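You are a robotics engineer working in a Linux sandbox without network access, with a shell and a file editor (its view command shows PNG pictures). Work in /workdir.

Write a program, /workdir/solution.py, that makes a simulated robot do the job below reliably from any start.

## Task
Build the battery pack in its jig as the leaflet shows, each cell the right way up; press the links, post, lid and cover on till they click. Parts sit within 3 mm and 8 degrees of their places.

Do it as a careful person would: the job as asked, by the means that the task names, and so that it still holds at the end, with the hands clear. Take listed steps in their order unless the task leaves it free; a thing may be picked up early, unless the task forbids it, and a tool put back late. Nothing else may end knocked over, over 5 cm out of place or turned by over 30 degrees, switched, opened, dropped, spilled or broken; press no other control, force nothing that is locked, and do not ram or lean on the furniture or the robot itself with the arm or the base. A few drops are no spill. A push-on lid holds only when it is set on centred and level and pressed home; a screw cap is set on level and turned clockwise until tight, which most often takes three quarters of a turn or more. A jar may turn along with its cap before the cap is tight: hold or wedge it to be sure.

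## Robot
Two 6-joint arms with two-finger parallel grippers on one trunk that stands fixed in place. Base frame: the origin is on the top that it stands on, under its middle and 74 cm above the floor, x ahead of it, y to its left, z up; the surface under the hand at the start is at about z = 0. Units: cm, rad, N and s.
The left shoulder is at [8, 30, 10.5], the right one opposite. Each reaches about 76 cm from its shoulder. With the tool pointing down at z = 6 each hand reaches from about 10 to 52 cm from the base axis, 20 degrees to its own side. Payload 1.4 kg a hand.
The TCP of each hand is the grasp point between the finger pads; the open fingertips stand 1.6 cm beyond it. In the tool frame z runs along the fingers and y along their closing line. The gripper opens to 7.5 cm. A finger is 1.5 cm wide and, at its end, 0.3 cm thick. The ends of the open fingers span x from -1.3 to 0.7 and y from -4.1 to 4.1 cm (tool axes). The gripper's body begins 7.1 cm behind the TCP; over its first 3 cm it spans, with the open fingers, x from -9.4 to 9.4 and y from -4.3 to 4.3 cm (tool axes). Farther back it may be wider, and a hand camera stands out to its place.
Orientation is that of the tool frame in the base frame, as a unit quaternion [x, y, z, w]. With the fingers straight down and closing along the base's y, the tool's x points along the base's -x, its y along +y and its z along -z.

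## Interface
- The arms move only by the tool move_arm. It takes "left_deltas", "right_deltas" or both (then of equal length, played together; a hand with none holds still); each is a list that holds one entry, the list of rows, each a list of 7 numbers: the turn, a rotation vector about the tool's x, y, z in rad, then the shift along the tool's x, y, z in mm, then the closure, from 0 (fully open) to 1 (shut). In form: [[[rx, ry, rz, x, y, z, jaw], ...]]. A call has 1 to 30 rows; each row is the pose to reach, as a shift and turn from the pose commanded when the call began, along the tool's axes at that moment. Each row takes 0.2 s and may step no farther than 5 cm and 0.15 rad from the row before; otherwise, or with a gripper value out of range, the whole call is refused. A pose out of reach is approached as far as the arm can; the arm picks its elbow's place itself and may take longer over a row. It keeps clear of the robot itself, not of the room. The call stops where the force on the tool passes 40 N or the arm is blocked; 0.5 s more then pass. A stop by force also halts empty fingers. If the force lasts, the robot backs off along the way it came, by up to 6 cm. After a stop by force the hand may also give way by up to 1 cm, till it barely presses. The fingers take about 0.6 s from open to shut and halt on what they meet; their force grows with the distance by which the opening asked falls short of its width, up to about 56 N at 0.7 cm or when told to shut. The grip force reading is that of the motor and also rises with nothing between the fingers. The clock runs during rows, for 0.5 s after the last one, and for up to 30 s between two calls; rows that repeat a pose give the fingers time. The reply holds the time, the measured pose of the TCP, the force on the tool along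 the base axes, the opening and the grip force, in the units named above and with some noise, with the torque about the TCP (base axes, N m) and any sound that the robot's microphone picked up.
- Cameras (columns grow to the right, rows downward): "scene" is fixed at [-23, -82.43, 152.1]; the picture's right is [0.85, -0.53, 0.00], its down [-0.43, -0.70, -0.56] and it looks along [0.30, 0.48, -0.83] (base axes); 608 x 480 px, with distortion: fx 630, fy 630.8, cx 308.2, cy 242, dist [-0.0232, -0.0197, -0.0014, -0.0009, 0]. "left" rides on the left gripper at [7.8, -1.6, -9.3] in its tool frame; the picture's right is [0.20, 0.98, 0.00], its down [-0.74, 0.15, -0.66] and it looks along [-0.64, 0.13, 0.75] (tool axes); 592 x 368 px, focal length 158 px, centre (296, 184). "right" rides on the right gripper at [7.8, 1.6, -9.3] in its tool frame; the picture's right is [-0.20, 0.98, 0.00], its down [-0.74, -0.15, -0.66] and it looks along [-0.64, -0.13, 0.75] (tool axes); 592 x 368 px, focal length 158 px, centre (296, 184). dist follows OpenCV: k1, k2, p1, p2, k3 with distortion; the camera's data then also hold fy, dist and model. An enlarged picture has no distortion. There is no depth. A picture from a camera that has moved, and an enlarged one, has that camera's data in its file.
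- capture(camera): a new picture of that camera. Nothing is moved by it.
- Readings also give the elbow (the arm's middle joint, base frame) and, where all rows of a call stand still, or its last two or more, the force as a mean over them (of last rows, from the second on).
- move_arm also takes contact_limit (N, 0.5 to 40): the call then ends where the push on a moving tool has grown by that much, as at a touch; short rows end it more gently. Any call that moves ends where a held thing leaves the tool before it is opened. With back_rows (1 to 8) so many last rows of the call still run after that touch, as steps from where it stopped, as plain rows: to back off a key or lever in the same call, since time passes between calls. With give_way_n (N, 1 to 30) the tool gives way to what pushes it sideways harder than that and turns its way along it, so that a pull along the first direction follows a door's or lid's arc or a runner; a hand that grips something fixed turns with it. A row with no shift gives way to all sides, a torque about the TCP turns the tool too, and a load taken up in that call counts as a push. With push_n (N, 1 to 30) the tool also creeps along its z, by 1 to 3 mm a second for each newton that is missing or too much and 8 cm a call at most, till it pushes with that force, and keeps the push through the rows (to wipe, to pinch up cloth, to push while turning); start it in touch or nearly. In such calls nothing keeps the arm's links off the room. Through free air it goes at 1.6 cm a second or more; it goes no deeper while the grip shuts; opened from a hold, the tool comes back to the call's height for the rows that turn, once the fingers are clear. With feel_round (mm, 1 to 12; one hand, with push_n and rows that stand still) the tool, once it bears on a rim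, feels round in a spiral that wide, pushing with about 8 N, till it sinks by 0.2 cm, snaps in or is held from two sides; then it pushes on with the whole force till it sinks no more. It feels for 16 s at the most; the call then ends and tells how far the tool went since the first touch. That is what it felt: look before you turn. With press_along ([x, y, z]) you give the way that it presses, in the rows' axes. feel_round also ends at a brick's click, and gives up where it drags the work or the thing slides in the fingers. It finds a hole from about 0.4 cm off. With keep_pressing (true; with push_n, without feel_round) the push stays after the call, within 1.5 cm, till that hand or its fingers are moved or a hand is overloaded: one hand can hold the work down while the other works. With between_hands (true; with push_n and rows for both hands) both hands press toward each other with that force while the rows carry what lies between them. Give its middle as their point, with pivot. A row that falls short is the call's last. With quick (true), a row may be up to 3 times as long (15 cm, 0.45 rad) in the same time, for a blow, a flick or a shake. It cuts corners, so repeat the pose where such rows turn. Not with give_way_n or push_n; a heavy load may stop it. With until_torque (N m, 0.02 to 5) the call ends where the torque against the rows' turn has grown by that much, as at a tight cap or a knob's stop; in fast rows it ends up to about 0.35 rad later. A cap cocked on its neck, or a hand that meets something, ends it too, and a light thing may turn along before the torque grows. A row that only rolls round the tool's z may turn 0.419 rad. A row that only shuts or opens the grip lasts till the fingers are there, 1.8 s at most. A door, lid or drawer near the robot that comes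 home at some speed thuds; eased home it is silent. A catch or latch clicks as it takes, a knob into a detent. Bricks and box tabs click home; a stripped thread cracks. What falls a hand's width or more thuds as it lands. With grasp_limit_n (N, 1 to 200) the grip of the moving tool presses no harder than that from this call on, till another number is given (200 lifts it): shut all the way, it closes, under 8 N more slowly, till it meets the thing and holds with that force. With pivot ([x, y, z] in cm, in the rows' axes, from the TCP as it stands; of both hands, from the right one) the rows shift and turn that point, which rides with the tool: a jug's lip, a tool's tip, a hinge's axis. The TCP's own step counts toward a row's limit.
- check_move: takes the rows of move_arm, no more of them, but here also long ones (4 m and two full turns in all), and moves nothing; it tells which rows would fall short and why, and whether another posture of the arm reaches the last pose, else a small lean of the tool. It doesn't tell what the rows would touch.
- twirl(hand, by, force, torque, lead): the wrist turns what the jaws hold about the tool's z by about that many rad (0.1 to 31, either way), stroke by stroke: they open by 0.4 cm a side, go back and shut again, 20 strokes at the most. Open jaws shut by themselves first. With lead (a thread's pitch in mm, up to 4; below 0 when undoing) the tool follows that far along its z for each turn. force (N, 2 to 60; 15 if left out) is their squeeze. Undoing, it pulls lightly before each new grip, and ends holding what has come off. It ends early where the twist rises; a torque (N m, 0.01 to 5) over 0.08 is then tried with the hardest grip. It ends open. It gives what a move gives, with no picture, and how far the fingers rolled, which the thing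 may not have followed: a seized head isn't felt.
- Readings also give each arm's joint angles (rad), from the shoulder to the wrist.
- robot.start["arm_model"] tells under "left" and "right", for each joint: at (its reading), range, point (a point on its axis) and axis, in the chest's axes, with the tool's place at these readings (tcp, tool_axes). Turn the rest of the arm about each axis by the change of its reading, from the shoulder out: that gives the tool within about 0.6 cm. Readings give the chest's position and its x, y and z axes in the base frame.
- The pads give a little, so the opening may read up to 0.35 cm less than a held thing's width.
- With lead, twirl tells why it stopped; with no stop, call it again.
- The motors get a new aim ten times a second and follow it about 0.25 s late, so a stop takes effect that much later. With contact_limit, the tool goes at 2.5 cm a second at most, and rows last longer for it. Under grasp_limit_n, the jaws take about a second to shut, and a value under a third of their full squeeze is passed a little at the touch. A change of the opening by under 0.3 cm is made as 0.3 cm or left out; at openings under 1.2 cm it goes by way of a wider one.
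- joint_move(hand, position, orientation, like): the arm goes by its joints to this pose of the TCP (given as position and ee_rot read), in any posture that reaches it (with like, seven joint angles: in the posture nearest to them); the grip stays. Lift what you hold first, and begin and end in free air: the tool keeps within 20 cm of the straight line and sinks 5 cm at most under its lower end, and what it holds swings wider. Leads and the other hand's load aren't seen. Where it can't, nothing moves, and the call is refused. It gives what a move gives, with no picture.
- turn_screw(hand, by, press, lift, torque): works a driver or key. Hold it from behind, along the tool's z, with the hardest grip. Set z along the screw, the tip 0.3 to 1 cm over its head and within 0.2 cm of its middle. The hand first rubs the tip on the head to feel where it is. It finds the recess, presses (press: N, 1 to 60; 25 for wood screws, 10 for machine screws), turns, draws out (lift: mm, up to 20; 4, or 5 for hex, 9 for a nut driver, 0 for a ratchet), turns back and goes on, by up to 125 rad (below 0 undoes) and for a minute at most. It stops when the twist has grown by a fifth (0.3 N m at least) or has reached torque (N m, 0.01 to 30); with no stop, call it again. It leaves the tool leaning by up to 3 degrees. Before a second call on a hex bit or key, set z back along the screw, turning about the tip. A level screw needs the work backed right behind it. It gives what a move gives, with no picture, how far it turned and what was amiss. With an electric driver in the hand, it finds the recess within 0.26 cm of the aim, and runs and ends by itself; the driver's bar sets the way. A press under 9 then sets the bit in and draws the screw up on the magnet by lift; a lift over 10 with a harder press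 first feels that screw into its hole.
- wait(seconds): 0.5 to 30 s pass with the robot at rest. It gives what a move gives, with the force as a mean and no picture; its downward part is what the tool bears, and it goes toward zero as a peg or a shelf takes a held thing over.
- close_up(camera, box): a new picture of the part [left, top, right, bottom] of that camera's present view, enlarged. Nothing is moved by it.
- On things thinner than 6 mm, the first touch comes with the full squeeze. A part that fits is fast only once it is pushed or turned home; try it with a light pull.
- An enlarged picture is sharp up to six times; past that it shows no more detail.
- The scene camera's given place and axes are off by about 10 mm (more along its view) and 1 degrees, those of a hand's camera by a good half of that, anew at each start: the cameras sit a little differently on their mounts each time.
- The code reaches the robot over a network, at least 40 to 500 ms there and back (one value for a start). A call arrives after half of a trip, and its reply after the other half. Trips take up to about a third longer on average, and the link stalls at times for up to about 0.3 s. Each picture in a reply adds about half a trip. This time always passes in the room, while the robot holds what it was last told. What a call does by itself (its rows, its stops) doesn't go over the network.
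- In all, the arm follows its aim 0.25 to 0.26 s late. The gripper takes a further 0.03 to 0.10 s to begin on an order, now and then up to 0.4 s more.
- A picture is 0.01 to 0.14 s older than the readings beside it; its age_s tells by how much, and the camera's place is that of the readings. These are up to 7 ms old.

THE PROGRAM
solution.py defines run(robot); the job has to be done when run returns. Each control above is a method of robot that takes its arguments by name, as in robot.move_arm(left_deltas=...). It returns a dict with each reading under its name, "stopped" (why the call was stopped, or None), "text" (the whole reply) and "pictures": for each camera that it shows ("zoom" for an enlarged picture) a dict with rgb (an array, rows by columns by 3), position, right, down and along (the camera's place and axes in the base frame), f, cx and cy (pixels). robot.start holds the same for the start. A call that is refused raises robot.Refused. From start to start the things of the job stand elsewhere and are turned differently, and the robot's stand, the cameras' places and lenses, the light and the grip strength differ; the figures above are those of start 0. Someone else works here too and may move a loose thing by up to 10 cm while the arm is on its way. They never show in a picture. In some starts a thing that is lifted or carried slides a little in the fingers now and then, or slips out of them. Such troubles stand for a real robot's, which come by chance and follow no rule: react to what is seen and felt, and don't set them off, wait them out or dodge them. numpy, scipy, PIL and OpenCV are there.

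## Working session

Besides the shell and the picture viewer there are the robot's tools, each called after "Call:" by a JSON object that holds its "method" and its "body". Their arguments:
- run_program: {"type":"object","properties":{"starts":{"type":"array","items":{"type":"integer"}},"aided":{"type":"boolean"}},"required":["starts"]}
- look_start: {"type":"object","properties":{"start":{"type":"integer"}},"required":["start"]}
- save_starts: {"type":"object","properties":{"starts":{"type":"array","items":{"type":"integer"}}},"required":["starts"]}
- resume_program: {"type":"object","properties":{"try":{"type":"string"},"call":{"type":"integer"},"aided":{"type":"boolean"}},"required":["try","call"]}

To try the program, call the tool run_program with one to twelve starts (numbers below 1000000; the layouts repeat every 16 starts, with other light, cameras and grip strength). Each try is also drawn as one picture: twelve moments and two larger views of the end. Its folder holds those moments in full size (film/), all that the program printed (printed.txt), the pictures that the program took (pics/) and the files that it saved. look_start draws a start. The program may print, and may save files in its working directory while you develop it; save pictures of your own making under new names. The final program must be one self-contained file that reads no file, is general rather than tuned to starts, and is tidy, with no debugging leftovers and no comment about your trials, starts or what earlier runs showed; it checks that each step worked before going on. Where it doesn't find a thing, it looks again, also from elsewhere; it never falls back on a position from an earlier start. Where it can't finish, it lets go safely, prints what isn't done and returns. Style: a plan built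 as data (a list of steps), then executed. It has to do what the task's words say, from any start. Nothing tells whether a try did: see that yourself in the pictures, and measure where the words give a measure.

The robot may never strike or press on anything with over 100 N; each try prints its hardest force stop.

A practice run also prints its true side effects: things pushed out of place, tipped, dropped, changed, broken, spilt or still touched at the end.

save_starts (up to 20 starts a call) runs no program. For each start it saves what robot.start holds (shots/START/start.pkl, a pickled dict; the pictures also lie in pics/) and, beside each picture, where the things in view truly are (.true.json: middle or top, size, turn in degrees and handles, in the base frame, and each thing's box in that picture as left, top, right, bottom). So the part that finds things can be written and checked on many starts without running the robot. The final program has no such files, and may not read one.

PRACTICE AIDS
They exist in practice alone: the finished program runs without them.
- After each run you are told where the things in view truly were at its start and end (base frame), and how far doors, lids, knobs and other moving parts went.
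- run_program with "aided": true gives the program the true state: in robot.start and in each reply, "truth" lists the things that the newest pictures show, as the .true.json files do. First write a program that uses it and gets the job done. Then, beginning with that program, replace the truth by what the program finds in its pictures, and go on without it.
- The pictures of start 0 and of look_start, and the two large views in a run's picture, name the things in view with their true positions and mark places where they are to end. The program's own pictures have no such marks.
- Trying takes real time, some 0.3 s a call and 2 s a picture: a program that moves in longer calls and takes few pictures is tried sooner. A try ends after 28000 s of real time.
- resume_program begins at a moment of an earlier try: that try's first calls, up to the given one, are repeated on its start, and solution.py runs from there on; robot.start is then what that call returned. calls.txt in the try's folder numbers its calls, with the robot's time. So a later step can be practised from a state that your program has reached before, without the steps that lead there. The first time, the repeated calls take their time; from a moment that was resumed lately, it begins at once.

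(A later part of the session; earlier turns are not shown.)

```bash
cd /workdir && cat src/f_sight.py src/g_ground.py
```

```text
# ---------------------------------------------------------------- finding and measuring

VIEW = np.array([592, 368])
POCKET_FLOOR = 0.3


@dataclass
class Sighting:
    """One fit of a thing to a picture, and what the filter needs to learn from it."""
    pose: np.ndarray
    edges: float
    paint: float
    evidence: tuple

    @property
    def merit(self):
        return self.edges + 0.5 * self.paint

    @property
    def good(self):
        return self.edges > 0.62 and self.paint > -0.1 and self.merit > 0.85


def alike(kind, first, second, turn=0.3, way=0.8):
    steps = offset(first @ kind.twins, second)
    return bool(((length(steps[:, :3]) < turn) & (length(steps[:, 3:]) < way)).any())


class Sight:
    """What is known about the bench, and the ways of looking that keep it up to date."""

    def __init__(self, robot):
        self.robot = robot
        self.arms = [Arm(robot, side) for side in SIDES]
        self.things = [Thing(kind) for kind in KINDS for _ in range(kind.count)]
        self.belief = Belief(self.arms, self.things)

    def all(self, kind):
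        return [thing for thing in self.things if thing.kind is kind]

    def one(self, kind):
        return self.all(kind)[0]

    def known(self):
        return [thing for thing in self.things if thing.pose is not None]

    def missing(self, kind):
        return [thing for thing in self.all(kind) if thing.pose is None]

    def placed(self, arm, things):
        back = inverse(arm.eye())
        return [(thing.shape, back @ thing.place()) for thing in things]

    def others(self, arm, thing):
        return self.placed(arm, [other for other in self.known() if other is not thing])

    def picture(self, arm, around=None, bare=False):
        """A picture of the arm's camera, enlarged around some points of the table if they are given."""
        self.belief.forget_play(arm)
        if around is None:
            data = self.robot.capture(camera=arm.side)["pictures"][arm.side]
        else:
            points = carry(inverse(arm.eye()), around)
            pixels = np.clip(158.1 * points[:, :2] / np.maximum(points[:, 2:], 2) + VIEW / 2, 0, VIEW)
            half = VIEW / 2 * np.clip(((np.ptp(pixels, axis=0) + 12) / VIEW).max() * 1.1, 1 / 6, 1)
            middle = np.clip((pixels.min(0) + pixels.max(0)) / 2, half, VIEW - half)
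            frame = [int(round(edge)) for edge in (*(middle - half), *(middle + half))]
            data = self.robot.close_up(camera=arm.side, box=frame)["pictures"]["zoom"]
        picture = Picture(data, arm.balance, arm.table)
        if not bare:
            solids = finger_solids(arm.gap, -6.9) + [GRIPPER_BODY]
            picture.covered = picture.mask([(solids, inverse(arm.mount()))], 1 + picture.focal / 200)
        return picture

    def calibrate(self, arm):
        """Learns the camera's colours from the grey gripper and the table, and its place from the fingers."""
        arm.open_to(FULL_GAP)
        tint = tints(self.robot.capture(camera=arm.side)["pictures"][arm.side]["rgb"])
        grey, table = (np.median(part.reshape(-1, 3), 0) for part in (tint[320:360, 270:320], tint[:150]))
        arm.balance, arm.table = np.r_[grey[:2], table[2]], (table - grey)[:2]
        fingers = Thing(Kind("fingers", Shape(*finger_solids(arm.gap))))
        fingers.pose, fingers.holder = EYE, arm
        picture = self.picture(arm, carry(arm.place(), grid([0], [-6, 6], [2.5, -2])), bare=True)
        sighting = max((self.measure(arm, picture, fingers, []) for _ in range(3)), key=lambda one: one.merit)
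        if sighting.edges < 0.7:
            raise Trouble(f"the {arm.side} camera does not show its fingers clearly")
        self.belief.learn(*sighting.evidence)

    def measure(self, arm, picture, thing, others=None):
        shape = thing.shape
        others = self.others(arm, thing) if others is None else others
        expected, slopes, spread = self.belief.expect(arm, thing)
        chosen = picture.unhidden(shape, expected, shape.spots, others, itself=False)
        best = None
        for attempt in range(3):
            start = expected
            if attempt != (picture.blur(shape, expected, spread) > 3):
                start = picture.climb(shape, expected[None], np.linalg.cholesky(spread)[None], chosen)[0][0]
            pose, information, edges = picture.fit(shape, start, expected, spread, others)
            match, whole = picture.paint_match(shape, pose, picture.unhidden(shape, pose, shape.spots, others))
            step = offset(expected, pose)
            likely = step @ np.linalg.solve(spread, step) < 45
            sighting = Sighting(pose, edges * likely, match / max(whole, 1), (slopes, spread, step, information))
            best = max(best or sighting, sighting, key=lambda one: one.merit)
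            if best.edges > 0.8 or (attempt and best.paint < 0):
                break
        return best

    def look(self, arm, thing, picture=None, edges=1.0):
        """Measures a thing that should be about where it is thought to be; tells whether it is.
        Of a thing that is sure to be there, that share of its edges will do, whatever its paint."""
        if picture is None:
            margin = grid([-1, 1], [-1, 1], [0]) * np.sqrt(np.trace(self.belief.expect(arm, thing)[2][3:, 3:]))
            picture = self.picture(arm, (carry(thing.place(), thing.shape.corners)[:, None] + margin).reshape(-1, 3))
        sighting = self.measure(arm, picture, thing)
        seen = sighting.good or sighting.edges > edges
        if seen:
            self.belief.learn(*sighting.evidence)
        return seen

    def in_view(self, arm, picture, thing):
        """The share of the thing's near side that the picture can show, and how well its paint matches there."""
        shape, pose = thing.shape, inverse(arm.eye()) @ thing.place()
        spots = carry(pose, shape.spots)
        front = (spots * (shape.normals @ pose[:3, :3].T)).sum(1) < 0
        pixels = picture.project(spots)
        shown = front & picture.inside(pixels) & ~picture.covered[picture.index(pixels)] & (spots[:, 2] > 1)
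        shown[shown] = picture.unhidden(shape, pose, shape.spots[shown], self.others(arm, thing), itself=False)
        match, whole = picture.paint_match(shape, pose, shown)
        return shown.sum() / front.sum(), match / max(whole, 1)

    def tied(self, arm):
        """Whether the arm knows where it stands among the things found so far."""
        return min((np.trace(self.belief.expect(arm, thing)[2][3:, 3:]) for thing in self.known()), default=0) < 0.7

    def pockets(self, kind):
        """The floors of the pockets in which such things are laid out."""
        holder = self.one(RACK if kind is CELL else STAND)
        if kind not in (CELL, SENSOR) or holder.pose is None:
            return np.zeros((0, 3))
        return carry(holder.pose, np.array([[x, y, POCKET_FLOOR] for x, y in (POCKETS if kind is CELL else [(0, 0)])]))

    def guesses(self, arm, picture, kind, starts, slack):
        """The likeliest poses near these for a thing not yet known, going by paint alone."""
        eye, some = arm.eye(), slice(None, None, 2)
        steps = np.array([np.kron(np.eye(2), pose[:3, :3].T) * [0, 0, 0.25, slack, slack, 0] for pose in starts])
        poses, matches = picture.climb(kind.shape, inverse(eye) @ starts, steps, some, 24, 7)
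        shares = matches / np.maximum(picture.paint_match(kind.shape, poses, some)[1], 1)
        found = []
        for index in np.argsort(-shares * np.abs(matches) ** 0.5):
            pose = eye @ poses[index]
            if shares[index] > 0.1 and len(found) < 3 and not any(alike(kind, pose, other) for other in found):
                found += [] if self.taken(arm, kind, pose) else [pose]
        return found

    def taken(self, arm, kind, pose):
        """Whether a known thing could be the one that the arm sees at this pose."""
        for other in self.known():
            if other.kind is kind:
                away = carry(inverse(other.place()) @ pose, kind.shape.middle[None])[0] - kind.shape.middle
                if away @ np.linalg.solve(self.belief.expect(arm, other)[2][3:, 3:] + 0.25 * np.eye(3), away) < 10:
                    return True
        return False

    def unsure(self, thing, pose, turns, shifts):
        """Gives a thing a pose, with likely errors along its holder's axes."""
        spread = doubt(pose, turns, shifts)
        if len(thing.kind.twins) > 2:
            spread[Z] = spread[:, Z] = 0
        thing.pose = pose
        self.belief.restart(thing, spread)

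    def lay(self, thing, pose):
        """Takes a thing to be loose, and about at this pose."""
        thing.holder = None
        perched = 1 + 10 * (carry(pose, thing.shape.corners)[:, Z].min() > POCKET_FLOOR + 0.3)
        self.unsure(thing, pose, (0.004 * perched, 0.004 * perched, 0.12), (0.5, 0.5, 0.03 * perched))

    def identify(self, arm, picture, thing, spot, *hunches):
        """Tries to make out a missing thing about a spot on the table; tells whether it did."""
        kind, tried = thing.kind, []
        pockets = [pocket for pocket in self.pockets(kind) if length(pocket[:2] - spot[:2]) < 1.5]
        if pockets:
            starts, slack = shift(*pockets[0]) @ kind.rests[:-1], 0.15
        else:
            starts, slack = shift(*spot[:2]) @ kind.lies, 0.5 + 0.1 * kind.shape.radius
        guesses = self.guesses(arm, picture, kind, starts, slack)
        for pose in [*hunches, *(pose for pose in guesses if not any(alike(kind, pose, hunch) for hunch in hunches))]:
            self.lay(thing, pose)
            sighting = self.measure(arm, picture, thing)
            if sighting.good and self.in_view(arm, picture, thing)[0] > 0.45:
                tried.append((sighting, pose))
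        thing.pose = None
        if tried:
            sighting, pose = max(tried, key=lambda one: one[0].merit)
            if not self.taken(arm, thing.kind, arm.eye() @ sighting.pose):
                self.lay(thing, pose)
                self.belief.learn(*sighting.evidence)
        return thing.pose is not None

    def blobs(self, arm, picture, kind, paints):
        """Points on the table for each patch of these paints that could be such a thing and that
        no known thing explains, nearest first."""
        plain_paint = kind.paint in ("steel", "black", "metal")
        alike_things = [thing for thing in self.known() if plain_paint or set(paints) & set(thing.shape.paints)]
        grow = 1 + picture.focal / 100
        explained = picture.mask([(shape.solids, pose) for shape, pose in self.placed(arm, alike_things)], grow)
        mask = np.uint8(np.any([picture.score(paint) > 0 for paint in paints], 0) & ~explained)
        count, labels, stats, _ = cv2.connectedComponentsWithStats(cv2.morphologyEx(mask, cv2.MORPH_CLOSE, disc(1)))
        eye, found = arm.eye(), []
        for label in np.flatnonzero(stats[1:, cv2.CC_STAT_AREA] > picture.focal ** 2 / 2500) + 1:
            patch = np.uint8(labels == label)
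            rays = picture.rays(np.argwhere(patch)[:, ::-1]) @ eye[:3, :3].T
            if (unit(rays)[:, Z] > -0.3).any():
                continue
            depths = (kind.shape.middle[Z] * 1.3 - eye[Z, 3]) / rays[:, Z]
            points = eye[:3, 3] + rays * depths[:, None]
            size = ((depths / picture.focal) ** 2 / length(rays)).sum() / (kind.shape.spot_area * len(kind.shape.spots))
            rim = (cv2.dilate(patch, disc(grow + 3)) > cv2.dilate(patch, disc(grow))) & ~picture.covered
            on_table = ((picture.off_table < 3) | (picture.score("wood") > 0) | explained)[rim].sum() / max(rim.sum(), 1)
            if 0.05 < size < (2 if kind is CELL else 0.7) and on_table > 0.35 and length(points.mean(0) - eye[:3, 3]) < 56:
                found.append(points)
        return sorted(found, key=lambda points: length(points.mean(0) - eye[:3, 3]))

    def find_all(self, arm, picture, kind):
        """Makes out the missing things of a kind that a close picture shows."""
        eye = arm.eye()
        for pocket in sorted(self.pockets(kind), key=lambda point: length(point - eye[:3, 3])):
            shown = picture.inside(picture.project(carry(inverse(eye), pocket + kind.shape.corners))).all()
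            if shown and self.missing(kind) and not self.taken(arm, kind, shift(*pocket)):
                self.identify(arm, picture, self.missing(kind)[0], pocket)
        for points in self.blobs(arm, picture, kind, kind.clues):
            in_rack = length(self.pockets(kind)[:, :2] - points.mean(0)[:2]).min(initial=9) < 2
            if self.missing(kind) and not in_rack:
                self.identify(arm, picture, self.missing(kind)[0], points.mean(0))

    def discover(self, arm, picture):
        """Takes a close look at whatever in a whole picture could be a missing thing."""
        for kind in KINDS:
            spots = []
            for _ in range(6):
                blobs = self.blobs(arm, picture, kind, kind.clues) if self.missing(kind) else []
                blobs = [points for points in blobs if all(length(points.mean(0) - spot) > 2 for spot in spots)]
                if not blobs:
                    break
                spots.append(blobs[0].mean(0))
                margin = grid([-1, 1], [-1, 1], [-1, 1]) * (1.2 + 0.1 * kind.shape.radius)
                close = self.picture(arm, (blobs[0][:, None] + margin).reshape(-1, 3))
                for wanted in (kind, CELL, SENSOR)[:3 if kind in (RACK, STAND) else 1]:
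                    self.find_all(arm, close, wanted)


# ---------------------------------------------------------------- free space

CORNER, EXTENT = np.array([-15, -100]), (95, 200)
SQUARES = grid(*map(np.arange, EXTENT)) + CORNER + 0.5
TALL, LOW = 25, 6
TUCKED_RADIUS, TUCKED_HEIGHT = 22, 17
FINE, NEAR, WIDE = range(3)


def distances(arms, spots):
    """How far spots on the table are from each arm's axis."""
    return length(spots[:, None] - np.array([arm.axis() for arm in arms]))


class Ground:
    """How high unknown things may stand on each square of the table: no higher than where a camera saw past."""

    def __init__(self, arms):
        self.heights = np.where(distances(arms, SQUARES).min(1) < TUCKED_RADIUS + 12, TUCKED_HEIGHT - 6, TALL)
        self.pictures = []

    def carve(self, things):
        for arm, joints, picture in self.pictures:
            eye = arm.eye(joints)
            table = cv2.medianBlur(np.uint8(picture.off_table < 3), 5) > 0
            known = picture.mask([(thing.shape.solids, inverse(eye) @ thing.place()) for thing in things], 4)
            bare, low = (cv2.erode(np.uint8(mask & ~picture.covered), disc(2)) > 0 for mask in (table, table | known))
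            for level in range(0, TALL, 3):
                points = carry(inverse(eye), np.c_[SQUARES, np.full(len(SQUARES), level)])
                pixels = picture.project(points)
                shown = picture.inside(pixels) & (points[:, Z] > 1) & (eye[Z, 3] - level > 0.3 * length(points))
                free = shown & (bare if level < LOW else low)[picture.index(pixels)]
                self.heights[free] = np.minimum(self.heights[free], level)
        self.pictures = []


class Relief:
    """The heights of all that stands on the table, by the millimetre, grown by a fine, a near and a wide margin."""

    def __init__(self, ground, arms, things):
        ground.carve(things)
        bodies = [carry(thing.place(), solid.corners) for thing in things for solid in thing.shape.solids]
        layer = np.zeros(np.multiply(EXTENT, 10), np.uint8)
        for corners in sorted(bodies, key=lambda corners: corners[:, Z].max()):
            hull = cv2.convexHull(np.int32((corners[:, :2] - CORNER) * 10)[:, ::-1].copy())
            cv2.fillConvexPoly(layer, hull, round(10 * corners[:, Z].max()))
        ground.heights[cv2.dilate(layer[5::10, 5::10].copy(), disc(2)).ravel() > 0] = 0
        self.bare = cv2.erode(np.uint8(ground.heights == 0).reshape(EXTENT), disc(3)).ravel() > 0
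        unknown = ground.heights * (ground.heights > LOW) * (distances(arms, SQUARES).min(1) > 10)
        mast = length(SQUARES - np.mean([arm.axis() for arm in arms], 0) + [6, 0]) < 5.5
        unknown = np.uint8(np.where(mast, TALL, unknown)).reshape(EXTENT)
        layer, self.layers = np.maximum(layer, np.kron(unknown, np.full((10, 10), 10, np.uint8))), []
        for margin in (1, 4, 10):
            layer = cv2.dilate(layer, disc(margin))
            self.layers.append(layer)

    def room(self, points, margin):
        """How far the lowest of some points stays above what is under it."""
        layer = self.layers[margin]
        index = np.clip(((points[..., :2] - CORNER) * 10).astype(int), 0, np.subtract(layer.shape, 1))
        return (points[..., Z] - layer[index[..., 0], index[..., 1]] / 10).min(-1)


def finger_points():
    shares = np.linspace(0, 1, 4)[:, None, None]
    rings = np.concatenate([low + shares * (high - low) for low, high in (one.outlines for one in finger_solids(1, -6.3))])
    return np.concatenate([rings.reshape(-1, 3)] + [
        rings[:, side] + share * (rings[:, side + 1] - rings[:, side]) for side in (0, 2) for share in (0.25, 0.5, 0.75)])


FINGER_POINTS = finger_points()
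BODY_POINTS = np.r_[grid(np.linspace(-9.4, 0.9, 7), np.linspace(-4.3, 4.3, 5), [-6.3]),
                    grid([-9.4, -4.4, 0.9], [-4.3, 0, 4.3], [-9, -12, -16]),
                    grid([4, 7.3, 9.7], [-2.9, 0, 2.9], [-9.6, -12.5])]


def spread_fingers(gaps):
    return FINGER_POINTS + np.sign(FINGER_POINTS) * [0, 1, 0] * (np.reshape(gaps, (-1, 1, 1)) - 1) / 2


def hand_points(arm, joints, gaps):
    """Points on the fingers, and on the gripper's body, the camera and the wrist."""
    tools, gaps = arm.place(joints), np.reshape(gaps, (-1, 1, 1))
    body = BODY_POINTS + np.sign(BODY_POINTS) * [0, 1, 0] * np.maximum(gaps / 2 - 1.3, 0) * (BODY_POINTS[:, Z:] > -7)
    elbow, pitch, wrist = (pose[:, :3, 3] for pose in arm.foot(arm.errors) @ np.array(links(arm.side, joints)[:3]))
    forearm = np.stack([wrist, pitch, 0.7 * pitch + 0.3 * elbow], 1) - [0, 0, 3.5]
    forearm[..., Z] += TALL * (forearm[..., Z] > TUCKED_HEIGHT + 4)
    return carry(tools, spread_fingers(gaps)), np.concatenate([carry(tools, body), forearm], 1)


def column_room(side, joints, points):
    """How far groups of points, in the robot's own axes, stay from an arm's foot, shoulder and upper arm."""
    hub = (shoulder(side) @ spin(Z, joints[..., 0]) @ shift(2))[..., None, :3, 3]
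    upper = unit(links(side, joints)[0][..., None, :3, 3] - hub)
    along = np.clip(((points - hub) * upper).sum(-1, keepdims=True), 0, UPPER_ARM)
    foot = np.hypot(length(points[..., :2] - shoulder(side)[:2, 3]), np.maximum(points[..., Z] - 5, 0))
    return np.min([foot - 3.8, length(points - hub) - 4.5, length(points - hub - along * upper) - 2.4], (0, -1))


def own_room(arm, joints, gaps):
    """How far the hand stays from where the robot would stop it short of its own arm."""
    solid = np.r_[grid(np.linspace(-9.4, -0.2, 5), np.linspace(-4.8, 4.8, 5), [-7.1, -9, -12]),
                  carry(camera_mount(arm.side), grid([-1.6, 0, 1.6], [-2, 0, 2], [-0.2, 0.6]))]
    tools = forward(arm.side, joints)
    return column_room(arm.side, joints, np.concatenate([carry(tools, spread_fingers(gaps)), carry(tools, solid)], 1))
```

```bash
cd /workdir && cat src/h_planner.py
```

```text
# ---------------------------------------------------------------- planning

OPEN_TO_TAKE, OPEN_TO_LEAVE = 1.5, 0.6
RETREAT = 3.0
STOP_COST = 5.0
PARKED = -0.55


@dataclass
class Goal:
    """Where a part is to end, and how far above that it may be let go."""
    pose: np.ndarray
    drops: tuple = (0.0,)


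@dataclass
class Move:
    """An arm's next errand: to take a thing, or to leave it at a pose (final, or a stop on the way)."""
    arm: Arm
    thing: Thing
    grasp: Grasp
    tool: np.ndarray
    target: np.ndarray = None
    drop: float = 0.0
    final: bool = False


def raised(arm, joints, height):
    """A posture lifted till the tool is that high: straight up as far as that goes, then by the shoulder
    or, from close to the arm's axis, toward the tucked posture."""
    pose = arm.place(joints)
    for posture in arm.joints_for(shift(z=np.linspace(0, max(height - pose[Z, 3], 0), 12)) @ pose):
        if joint_room(posture) < min(0.1, joint_room(joints) - 1e-6):
            break
        joints = posture
    if length(pose[:2, 3] - arm.axis()) > TUCKED_RADIUS:
        postures = joints - np.outer(np.arange(0, min(1.0, joints[1] - LOWEST[1] - 0.1), 0.01), np.eye(6)[1])
    else:
        postures = np.linspace(joints, np.r_[tucked(arm, heading_of(arm, joints))[:5], joints[5]], 40)
    high = arm.place(postures)[:, Z, 3] > height - 0.01
    return postures[high.argmax() if high.any() else -1]


def tucked(arm, heading):
    return backward(arm.side, over_table(arm.side, heading, TUCKED_RADIUS, TUCKED_HEIGHT))


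def heading_of(arm, joints):
    return float(np.clip(-SIDES[arm.side] * joints[0], -1.3, 1.25))


class Planner:
    """Chooses arms, grasps, stops and routes for the bench as it is known just now."""

    def __init__(self, arms, relief, failures):
        self.arms, self.relief, self.failures = arms, relief, failures

    def robot_room(self, arm, joints, gaps, points):
        """How far the hand stays from its own arm and from the other, which is parked."""
        other = self.arms[arm is self.arms[0]]
        across = column_room(other.side, tucked(other, PARKED), carry(inverse(other.foot(other.errors)), points))
        return np.minimum(own_room(arm, joints, gaps), across - 0.8)

    def tool_costs(self, arm, tools, gaps, lift):
        """How awkward each tool pose is, coming down from that far above; infinite where it will not do."""
        costs = np.full(tools.shape[:-2], np.inf)
        some = (np.abs(tools[..., Z, Y]) < 0.12) & (tools[..., Z, Z] < -0.3)
        joints = arm.joints_for(np.stack([tools[some], shift(z=lift) @ tools[some]]))
        room = joint_room(joints).min(0)
        some[some], joints, room = room > 0.07, joints[:, room > 0.07], room[room > 0.07]
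        if not some.any():
            return costs
        tools, gaps = tools[some], np.broadcast_to(gaps, some.shape)[some]
        fingers, body = hand_points(arm, joints[0], gaps)
        under, aside = self.relief.room(fingers, FINE), np.full(len(gaps), np.inf)
        close = distances(self.arms, tools[:, :2, 3]).min(1) < 20
        if close.any():
            points = np.concatenate([fingers[close], body[close]], 1)
            aside[close] = np.min([self.robot_room(arm, each, gaps[close], points) for each in joints[:, close]], 0)
        failed = sum(length(tools[:, :3] * [8, 8, 8, 1] - move.tool[:3] * [8, 8, 8, 1]).max(1) < 2
                     for move in self.failures if move.arm is arm)
        costs[some] = (np.where((under > -0.1) & (aside > 0) & (self.relief.room(body, NEAR) > 0.8), 0, np.inf)
                       + 30 * np.maximum(0.17 - under, 0) + 0.7 * (self.relief.room(fingers, NEAR) < 0.12)
                       + 3 * np.maximum(1.5 - aside, 0) ** 2 + np.clip(2.3 - self.relief.room(body, WIDE), 0, 2)
                       + 40 * np.maximum(0.3 - room, 0) ** 2 + 4 * (1 + tools[:, Z, Z]) + 2 * failed ** 2)
        return costs

    def fits(self, arm, tool, gap):
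        return np.isfinite(self.tool_costs(arm, tool[None], gap, RETREAT)[0])

    def hold_costs(self, holds, kind, poses, openings=(OPEN_TO_TAKE,), lift=RETREAT):
        """For each pose of a part and each hold (an arm and a grasp): the least cost, and the tool's pose for it."""
        costs, tools = [], []
        for arm, some in itertools.groupby(holds, key=lambda hold: hold[0]):
            chosen = [grasp for _, grasp in some]
            options = poses[:, None, None] @ kind.twins[:, None] @ np.array([grasp.pose for grasp in chosen])
            widths = np.array([grasp.width for grasp in chosen])
            each = np.max([self.tool_costs(arm, options, widths + opening, lift) for opening in openings], 0)
            costs.append(each.min(1))
            tools.append(np.take_along_axis(options, each.argmin(1)[:, None, :, None, None], 1)[:, 0])
        return np.concatenate(costs, 1), np.concatenate(tools, 1)

    def hover(self, kind, pose):
        """How far above this pose a part is clear of all around it."""
        return max(0.9 - self.relief.room(carry(pose, np.r_[kind.shape.corners, kind.shape.spots]) * [1, 1, 0], NEAR)
                   - carry(pose, kind.shape.corners)[:, Z].min(), 1.2)

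    def stops(self, kind, rests):
        """Groups of poses on free table at which a part can be set down, one group for each spot."""
        reach = distances(self.arms, SQUARES).min(1)
        spots = SQUARES[self.relief.bare & (reach < 48) & (reach > 16) & (SQUARES[:, X] > 9)]
        around = grid(*[np.linspace(-1, 1, 13)] * 2, [0])
        around = around[length(around) <= 1] * (kind.shape.radius + 0.5)
        spots = spots[self.relief.room(np.c_[spots, np.zeros(len(spots))][:, None] + around, WIDE) == 0]
        lies, groups = np.concatenate([kind.turned(rest) for rest in rests]), []
        while len(spots):
            spot = spots[np.argmin(distances(self.arms, spots).max(1))]
            spots = spots[length(spots - spot) > (6 if len(lies) > 2 else 3.5)]
            groups.append(shift(*spot) @ lies)
        return groups

    def stop_move(self, arm, stops):
        """The cheapest of these stops for the thing that an arm holds, if one will do."""
        grasp = Grasp(inverse(arm.held.pose), arm.width, 0)
        costs, tools = self.hold_costs([(arm, grasp)], arm.held.kind, stops)
        if not np.isfinite(costs.min()):
            raise Hopeless("there is no room on the table")
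        return Move(arm, arm.held, grasp, tools[costs.argmin(), 0], stops[costs.argmin()])

    def nearest_stop(self, arm):
        return self.stop_move(arm, np.concatenate(self.stops(arm.held.kind, arm.held.kind.rests) or [[EYE]]))

    def next_move(self, things, goal):
        """The first move on the cheapest way for one of these like things to the goal."""
        kind, held = things[0].kind, isinstance(things[0].holder, Arm)
        holds = [(arm, grasp) for arm in self.arms for grasp in kind.grasps]
        if held:
            arm = things[0].holder
            holds.append((arm, Grasp(inverse(things[0].pose), arm.width, 0)))
            taking, take_tools = np.r_[[np.inf] * (len(holds) - 1), 0][None], None
        else:
            places = np.array([thing.place() for thing in things])
            taking, take_tools = self.hold_costs(holds, kind, places)
        own = np.array([grasp.cost for _, grasp in holds])
        lift = max(self.hover(kind, goal.pose) - min(goal.drops), RETREAT)
        ends = [self.hold_costs(holds, kind, shift(z=[drop]) @ goal.pose, (0, OPEN_TO_LEAVE), max(lift - drop, RETREAT))
                for drop in goal.drops]
        ending = np.concatenate([costs + drop for (costs, _), drop in zip(ends, goal.drops)])
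        to_go = ending.min(0)
        for rests, bearable in ((kind.rests[:kind.parks], STOP_COST + 1), (kind.rests, 8 * STOP_COST)):
            groups = self.stops(kind, rests) if len(rests) and (taking + own + to_go).min() > bearable else []
            if groups:
                stops = np.concatenate(groups)
                stopping = np.concatenate([self.hold_costs(holds, kind, group)[0] for group in groups])
                regrasps = np.where(np.arange(len(holds)) < len(holds) - held, own, np.inf)
                for _ in range(4):
                    by_stop = stopping + STOP_COST + (stopping + regrasps + to_go).min(1, keepdims=True)
                    to_go = np.minimum(to_go, by_stop.min(0))
        totals = taking + own + to_go
        which, hold = np.unravel_index(totals.argmin(), totals.shape)
        if not np.isfinite(totals.min()):
            raise Hopeless(f"no arm can bring the {kind.name} to its place")
        arm, grasp = holds[hold]
        if not held:
            return Move(arm, things[which], grasp, take_tools[which, hold])
        if ending[:, hold].min() == to_go[hold]:
            end = ending[:, hold].argmin()
            return Move(arm, things[0], grasp, ends[end][1][0, hold], goal.pose, goal.drops[end], True)
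        return self.stop_move(arm, stops[by_stop[:, hold].argmin()][None])

    def route_cost(self, arm, stations):
        """How much of a route passes close to something; infinite if it passes too close."""
        joints = np.concatenate([np.linspace(start, end, int(np.abs(end - start).max() / 0.025) + 2)
                                 for start, end in zip(stations, stations[1:])])
        points = list(hand_points(arm, joints, arm.gap))
        if arm.held:
            points.append(carry(arm.place(joints) @ arm.held.pose, arm.held.shape.corners))
        points = np.concatenate(points, 1)
        near, wide = (self.relief.room(points, margin) for margin in (NEAR, WIDE))
        aside = self.robot_room(arm, joints, arm.gap, points)
        if near.min() < 0.6 or aside.min() < -0.1:
            return np.inf
        return np.clip(2 - np.minimum(wide, aside), 0, 2).sum() + 0.01 * len(joints)

    def route(self, arm, end):
        """Stations from where the arm is to a posture: up, across and down, or else drawn in close to its own axis."""
        start, routes = arm.joints, []
        for height in (0, 11, 14, 17, 21):
            first, last = raised(arm, start, height), raised(arm, end, height)
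            routes.append([first, last])
        for height in (14, 17):
            first, last = raised(arm, start, height), raised(arm, end, height)
            routes.append([first, *(tucked(arm, heading_of(arm, joints)) for joints in (first, last)), last])
        costs = [self.route_cost(arm, stations) + 0.1 * number for number, stations in enumerate(routes)]
        if not np.isfinite(min(costs)):
            raise Trouble("the way is blocked")
        stations = [start, *routes[np.argmin(costs)], end]
        return [one for before, one in zip(stations, stations[1:]) if np.abs(one - before).max() > 1e-6] or [end]
```

```bash
cd /workdir && cat src/i_skills.py src/j_plan.py
```

```text
# ---------------------------------------------------------------- doing the work

# Looks over the bench, as (heading, radius, height, roll): the ring is always taken, the rest while things are missing.
RING = [(heading, TUCKED_RADIUS, TUCKED_HEIGHT, 0) for heading in (1.25, 0.65, 0.05, -0.55)]
FARTHER = [(0.95, 32, 15, 0), (0.35, 32, 15, 0), (-0.25, 32, 15, 0), (-0.85, 28, 15, 0),
           (0.1, 38, 14, 1.5), (0.7, 38, 14, -1.5), (0.9, 22, 17, 1.7), (-0.2, 22, 17, -1.7)]
INWARD = [(heading, 17, 12.5, 0, -0.22) for heading in (1.2, 0.6, 0.0, -0.6)]
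ATTEMPTS = 24
HARDEST_PUSH = 33
MARGIN = grid([-1, 1], [-1, 1], [0])


@dataclass
class Step:
    """Sets a part on its seat, a pose in the axes of the thing that takes it. At the entered height over
    its seat it is past every rim; it is then pressed till it clicks, or let go at one of the drops."""
    name: str
    kind: Kind
    onto: Kind
    seat: np.ndarray
    entered: float
    clicks: bool = False
    drops: tuple = (0.0,)


def nearest_twin(kind, pose, grip, tool):
    """Of the tool poses that hold a part at this pose, the one most like a given one."""
    options = pose @ kind.twins @ grip
    return options[length(offset(tool, options)[:, :3]).argmin()]


class Builder(Sight):
    """Carries out steps."""

    def __init__(self, robot):
        super().__init__(robot)
        self.ground = Ground(self.arms)
        self.failures, self.last_seen, self.just_put = [], None, None

    def planner(self):
        standing = [thing for thing in self.known() if not isinstance(thing.holder, Arm)]
        return Planner(self.arms, Relief(self.ground, self.arms, standing), self.failures)

    def park(self, arm):
        if np.abs(arm.joints - tucked(arm, PARKED)).max() > 0.1:
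            arm.follow(self.planner().route(arm, tucked(arm, PARKED)))

    def travel(self, arm, joints):
        for other in self.arms:
            if other is not arm:
                self.park(other)
        arm.follow(self.planner().route(arm, joints))

    def view(self, arm):
        """Takes in all that the camera shows: landmarks, things that have gone, things that were missing."""
        picture = self.picture(arm)
        self.ground.pictures.append((arm, arm.joints, picture))
        distances = {thing: length(thing.middle() - arm.eye()[:3, 3]) for thing in self.known()}
        for thing, distance in distances.items():
            if thing.kind is not CELL and distance < 60 and self.in_view(arm, picture, thing)[0] > 0.5:
                if not self.tied(arm):
                    self.look(arm, thing)
                elif not thing.kind.grasps and distance < 45:
                    self.look(arm, thing, picture)
        if self.tied(arm):
            for thing in [thing for thing, distance in distances.items() if thing.loose and distance < 30]:
                share, paint = self.in_view(arm, picture, thing)
                if share > 0.7 and paint < 0.1:
                    self.find_again(arm, thing)
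            self.discover(arm, picture)

    def find_again(self, arm, thing):
        """Measures a loose thing afresh; it counts as missing if it is not about where it was."""
        pose, self.last_seen, thing.pose = thing.pose, thing.middle(), None
        picture = self.picture(arm, (carry(pose, thing.shape.corners)[:, None] + MARGIN).reshape(-1, 3))
        return self.identify(arm, picture, thing, self.last_seen, pose)

    def begin(self):
        for arm in self.arms:
            arm.follow([tucked(arm, PARKED / 2)])
        for arm in self.arms[::-1]:
            self.calibrate(arm)
            arm.open_to(0)
            for heading, *_ in RING:
                arm.follow([tucked(arm, heading)])
                self.view(arm)
        self.search(KINDS, [(arm, look) for arm in self.arms[::-1] for look in FARTHER])

    def search(self, kinds, looks):
        for arm, look in looks:
            if not any(self.missing(kind) for kind in kinds):
                return
            try:
                arm.open_to(0)
                self.travel(arm, backward(arm.side, over_table(arm.side, *look)))
                self.view(arm)
            except Trouble:
                continue

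    def all_looks(self):
        """Every look of both arms, first those toward where a thing was last seen."""
        looks = [(arm, look) for arm in self.arms for look in RING + FARTHER + INWARD]
        if self.last_seen is None:
            return looks
        middles = [carry(over_table(arm.side, *look), np.array([[-9, 0, look[2]]]))[0] for arm, look in looks]
        return [looks[index] for index in np.argsort(length(middles - self.last_seen))]

    def take(self, move):
        """Picks a thing up, unless a look from above shows that the plan no longer fits."""
        arm, thing, grasp = move.arm, move.thing, move.grasp
        arm.open_to(min(arm.gap, grasp.width + OPEN_TO_TAKE))
        self.travel(arm, raised(arm, arm.joints_for(move.tool), move.tool[Z, 3] + 7))
        arm.open_to(grasp.width + OPEN_TO_TAKE)
        self.view(arm)
        if thing.pose is None or length(thing.middle() - move.tool[:3, 3]) > thing.shape.radius + 3:
            return
        if not self.find_again(arm, thing):
            return self.view(arm)
        tool = nearest_twin(thing.kind, thing.place(), grasp.pose, move.tool)
        step = offset(move.tool, tool)
        if length(step[:3]) > 0.4 or length(step[3:]) > 3 or not self.planner().fits(arm, tool, grasp.width + OPEN_TO_TAKE):
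            return
        arm.follow([arm.joints_for(shift(z=RETREAT) @ tool)])
        if not arm.feel_down(tool):
            raise Trouble(f"the fingers met something on their way to the {thing.kind.name}")
        arm.reach(tool, 0.18)
        arm.open_to(0)
        if abs(arm.gap - grasp.width) > 0.5:
            arm.open_to(grasp.width + OPEN_TO_TAKE)
            raise Trouble(f"the fingers missed the {thing.kind.name}")
        slip = nudge(offset(arm.place(), tool) * [0, 1, 0, 1, 0, 1])
        arm.held, arm.width, thing.holder, thing.pose = thing, grasp.width, arm, slip @ inverse(grasp.pose)
        arm.rise(RETREAT)
        self.look_in_hand(arm)

    def look_in_hand(self, arm):
        thing, pose = arm.held, arm.held.pose
        for slack in (1, 3, 8):
            self.unsure(thing, pose, (0.02, 0.05 * slack, 0.02), (0.2 * slack ** 0.7, 0.05, 0.2 * slack ** 0.7))
            if self.look(arm, thing, edges=0.66):
                return
        raise Trouble(f"the {thing.kind.name} does not show in the fingers")

    @staticmethod
    def let_go(arm):
        arm.held = None
        arm.relax()
        arm.open_to(arm.width + OPEN_TO_LEAVE)
        arm.rise(RETREAT)

    def set_down(self, move):
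        """Leaves the held thing on the table."""
        arm, thing = move.arm, move.thing
        self.travel(arm, arm.joints_for(shift(z=RETREAT) @ move.tool))
        self.look_in_hand(arm)
        tool = nearest_twin(thing.kind, move.target, inverse(thing.pose), move.tool)
        arm.slide(shift(z=0.6) @ tool)
        arm.slide(shift(z=-0.25) @ tool, pace=0.3, free=False)
        self.lay(thing, tool @ thing.pose)
        self.let_go(arm)

    def look_at_pack(self, arm, holder):
        """Measures the thing that takes a part or, if that is hidden, the one under it; tells whether it could."""
        if holder.holder:
            self.belief.loosen(holder, np.diag([0.001] * 3 + [0.02] * 3) ** 2)
        return self.look(arm, holder, edges=0.52) or (holder.holder and self.look_at_pack(arm, holder.holder))

    def insert(self, move, step):
        """Lines the held part up over its seat, guides it in and presses it home, unless a look from
        above shows that the plan no longer fits."""
        arm, thing, holder = move.arm, move.thing, self.one(step.onto)
        hover = self.planner().hover(thing.kind, move.target)
        self.travel(arm, arm.joints_for(shift(z=hover - move.drop) @ move.tool))
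        if not self.look_at_pack(arm, holder):
            raise Trouble(f"the {holder.kind.name} does not show clearly")
        self.look_in_hand(arm)
        seat = nearest_twin(thing.kind, holder.place() @ step.seat, inverse(thing.pose), move.tool)
        if length(offset(move.tool, shift(z=move.drop) @ seat) / [0.1, 0.1, 0.1, 0.5, 0.5, 0.5]) > 1:
            return
        arm.clicked = False
        arm.slide(shift(z=hover - 0.5) @ seat)
        arm.reach(shift(z=hover - 0.5) @ seat, 0.13)
        entered = self.ease_down(arm, seat, step.entered if step.clicks else move.drop + 0.12, step.entered)
        if not entered or (step.clicks and not self.press(arm, seat)):
            arm.slide(shift(z=hover) @ seat)
            raise Trouble(f"the {thing.kind.name} does not go home")
        thing.holder, self.just_put = holder, move
        self.unsure(thing, step.seat, (0.02,) * 3, (0.1,) * 3)
        self.let_go(arm)

    @staticmethod
    def ease_down(arm, seat, goal, enough):
        """Works the held part down toward a height over its seat with a light push, and stirs where it
        sticks before it is deep enough."""
        stir, height = 0.0, arm.place()[Z, 3] - seat[Z, 3]
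        while height > goal and stir < (0.8 if height > enough else 0.1) and not arm.clicked:
            before, lower = height, max(height - 0.8, goal - 0.25)
            if stir:
                arm.lean(shift(z=lower - 0.3) @ seat, stir)
            else:
                arm.slide(shift(z=lower) @ seat, pace=0.4, free=False)
            height = arm.place()[Z, 3] - seat[Z, 3]
            stir = 0.0 if before - height > 0.3 else max(stir + 0.12, 0.25)
        return arm.clicked or height <= max(goal, enough)

    @staticmethod
    def press(arm, seat):
        """Pushes down harder and harder; tells whether something clicked."""
        for depth in np.arange(0.6, 9, 0.6):
            if arm.clicked or arm.push > HARDEST_PUSH:
                break
            arm.lean(shift(z=-depth) @ seat)
        return arm.clicked

    def inspect(self, arm, thing, step):
        """Checks that a part sits on its seat; if not, it counts as loose again."""
        arm.follow([raised(arm, arm.joints, self.just_put.tool[Z, 3] + RETREAT + 3)])
        self.just_put = None
        self.look_at_pack(arm, thing.holder)
        for slack in (1, 4):
            self.unsure(thing, step.seat, (0.02 * slack,) * 3, (0.06 * slack, 0.06 * slack, 0.25 * slack))
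            if self.look(arm, thing):
                break
        else:
            if not step.clicks:
                self.last_seen, thing.pose, thing.holder = thing.middle(), None, None
                raise Trouble(f"the {thing.kind.name} is not where it was put")
        seen = offset(step.seat, thing.pose)
        if not step.clicks and (length(seen[:2]) > 0.1 or length(seen[3:]) > 0.45):
            self.lay(thing, thing.place())
            raise Trouble(f"the {thing.kind.name} does not sit right")
        self.unsure(thing, step.seat, (0.005,) * 3, (0.03,) * 3)
        return seen

    def advance(self, step):
        """Makes one move toward a step's end; tells whether the step is done."""
        if self.just_put:
            self.inspect(self.just_put.arm, self.just_put.thing, step)
            return True
        held = [arm.held for arm in self.arms if arm.held]
        if not held:
            self.search((step.kind, step.onto), self.all_looks())
            if self.missing(step.kind) or self.missing(step.onto):
                raise Hopeless(f"the {(self.missing(step.kind) or self.missing(step.onto))[0].kind.name} is not to be found")
        things = held or [thing for thing in self.all(step.kind) if thing.loose]
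        move = self.planner().next_move(things, Goal(self.one(step.onto).place() @ step.seat, step.drops))
        try:
            if not held:
                self.take(move)
            elif move.final:
                self.insert(move, step)
            else:
                self.set_down(move)
        except Trouble:
            self.failures.append(move)
            raise
        return False

    def recover(self):
        """Takes stock after some trouble, and draws the hands back from the work."""
        for arm in self.arms:
            if arm.dropped():
                thing, arm.held = arm.held, None
                self.last_seen, thing.pose, thing.holder = thing.middle() * [1, 1, 0], None, None
            arm.relax()
            if arm.place()[Z, 3] < 10:
                if not arm.held and arm.closure == 1:
                    arm.open_to(arm.gap + OPEN_TO_LEAVE)
                arm.follow([raised(arm, arm.joints, arm.place()[Z, 3] + RETREAT)])

    def accomplish(self, step):
        self.failures, troubled = [], False
        for _ in range(ATTEMPTS):
            try:
                if troubled:
                    self.recover()
                troubled = False
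                if self.advance(step):
                    return
            except Trouble as trouble:
                print(f"{step.name}: {trouble}")
                troubled = True
        raise Hopeless("too many tries")

    def finish(self):
        """Sets down whatever is still held, and parks both arms."""
        for arm in self.arms:
            with contextlib.suppress(Trouble, Hopeless):
                self.recover()
                if arm.held:
                    self.set_down(self.planner().nearest_stop(arm))
        for arm in self.arms:
            with contextlib.suppress(Trouble):
                self.park(arm)


# ---------------------------------------------------------------- the plan

HOLE_FLOOR, CELL_TOP = 0.3, 4.6
PLUS_UP = [hole for number, hole in enumerate(HOLES) if number % 4 in (1, 2)]
MINUS_UP = [hole for hole in HOLES if hole not in PLUS_UP]
CELL_DROPS = (0.0, 1.45, 1.8)

PLAN = [
    Step("base into the jig", BASE, JIG, shift(z=0.2), entered=0.35),
    Step("heat sensor into its hole", SENSOR, BASE, shift(*SENSOR_HOLE, 1.2), entered=1.0, drops=(0.0, 0.7)),
    *[Step(f"plus-up cell {number}", CELL, BASE, shift(*hole, HOLE_FLOOR), entered=1.9, drops=CELL_DROPS)
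      for number, hole in enumerate(PLUS_UP, 1)],
    *[Step(f"minus-up cell {number}", CELL, BASE, shift(*hole, CELL_TOP) @ FLIPPED, entered=1.9, drops=CELL_DROPS)
      for number, hole in enumerate(MINUS_UP, 1)],
    *[Step(f"link {number}", LINK, BASE, shift(*fin, CELL_TOP), entered=0.45, clicks=True)
      for number, fin in enumerate(LINK_FINS, 1)],
    Step("terminal post", POST, BASE, shift(*POST_FIN, CELL_TOP), entered=0.45, clicks=True),
    Step("lid", LID, BASE, shift(z=2.4), entered=0.4, clicks=True),
    Step("contact cover", COVER, LID, shift(*POST_FIN, 4.85), entered=0.6, clicks=True),
]


def run(robot):
    builder, to_do = Builder(robot), list(PLAN)
    try:
        builder.begin()
        while to_do:
            builder.accomplish(to_do[0])
            to_do.pop(0)
    except (Trouble, Hopeless, robot.Refused) as trouble:
        print(f"Stopped: {trouble}. Not done: {', '.join(step.name for step in to_do)}.")
    builder.finish()
```

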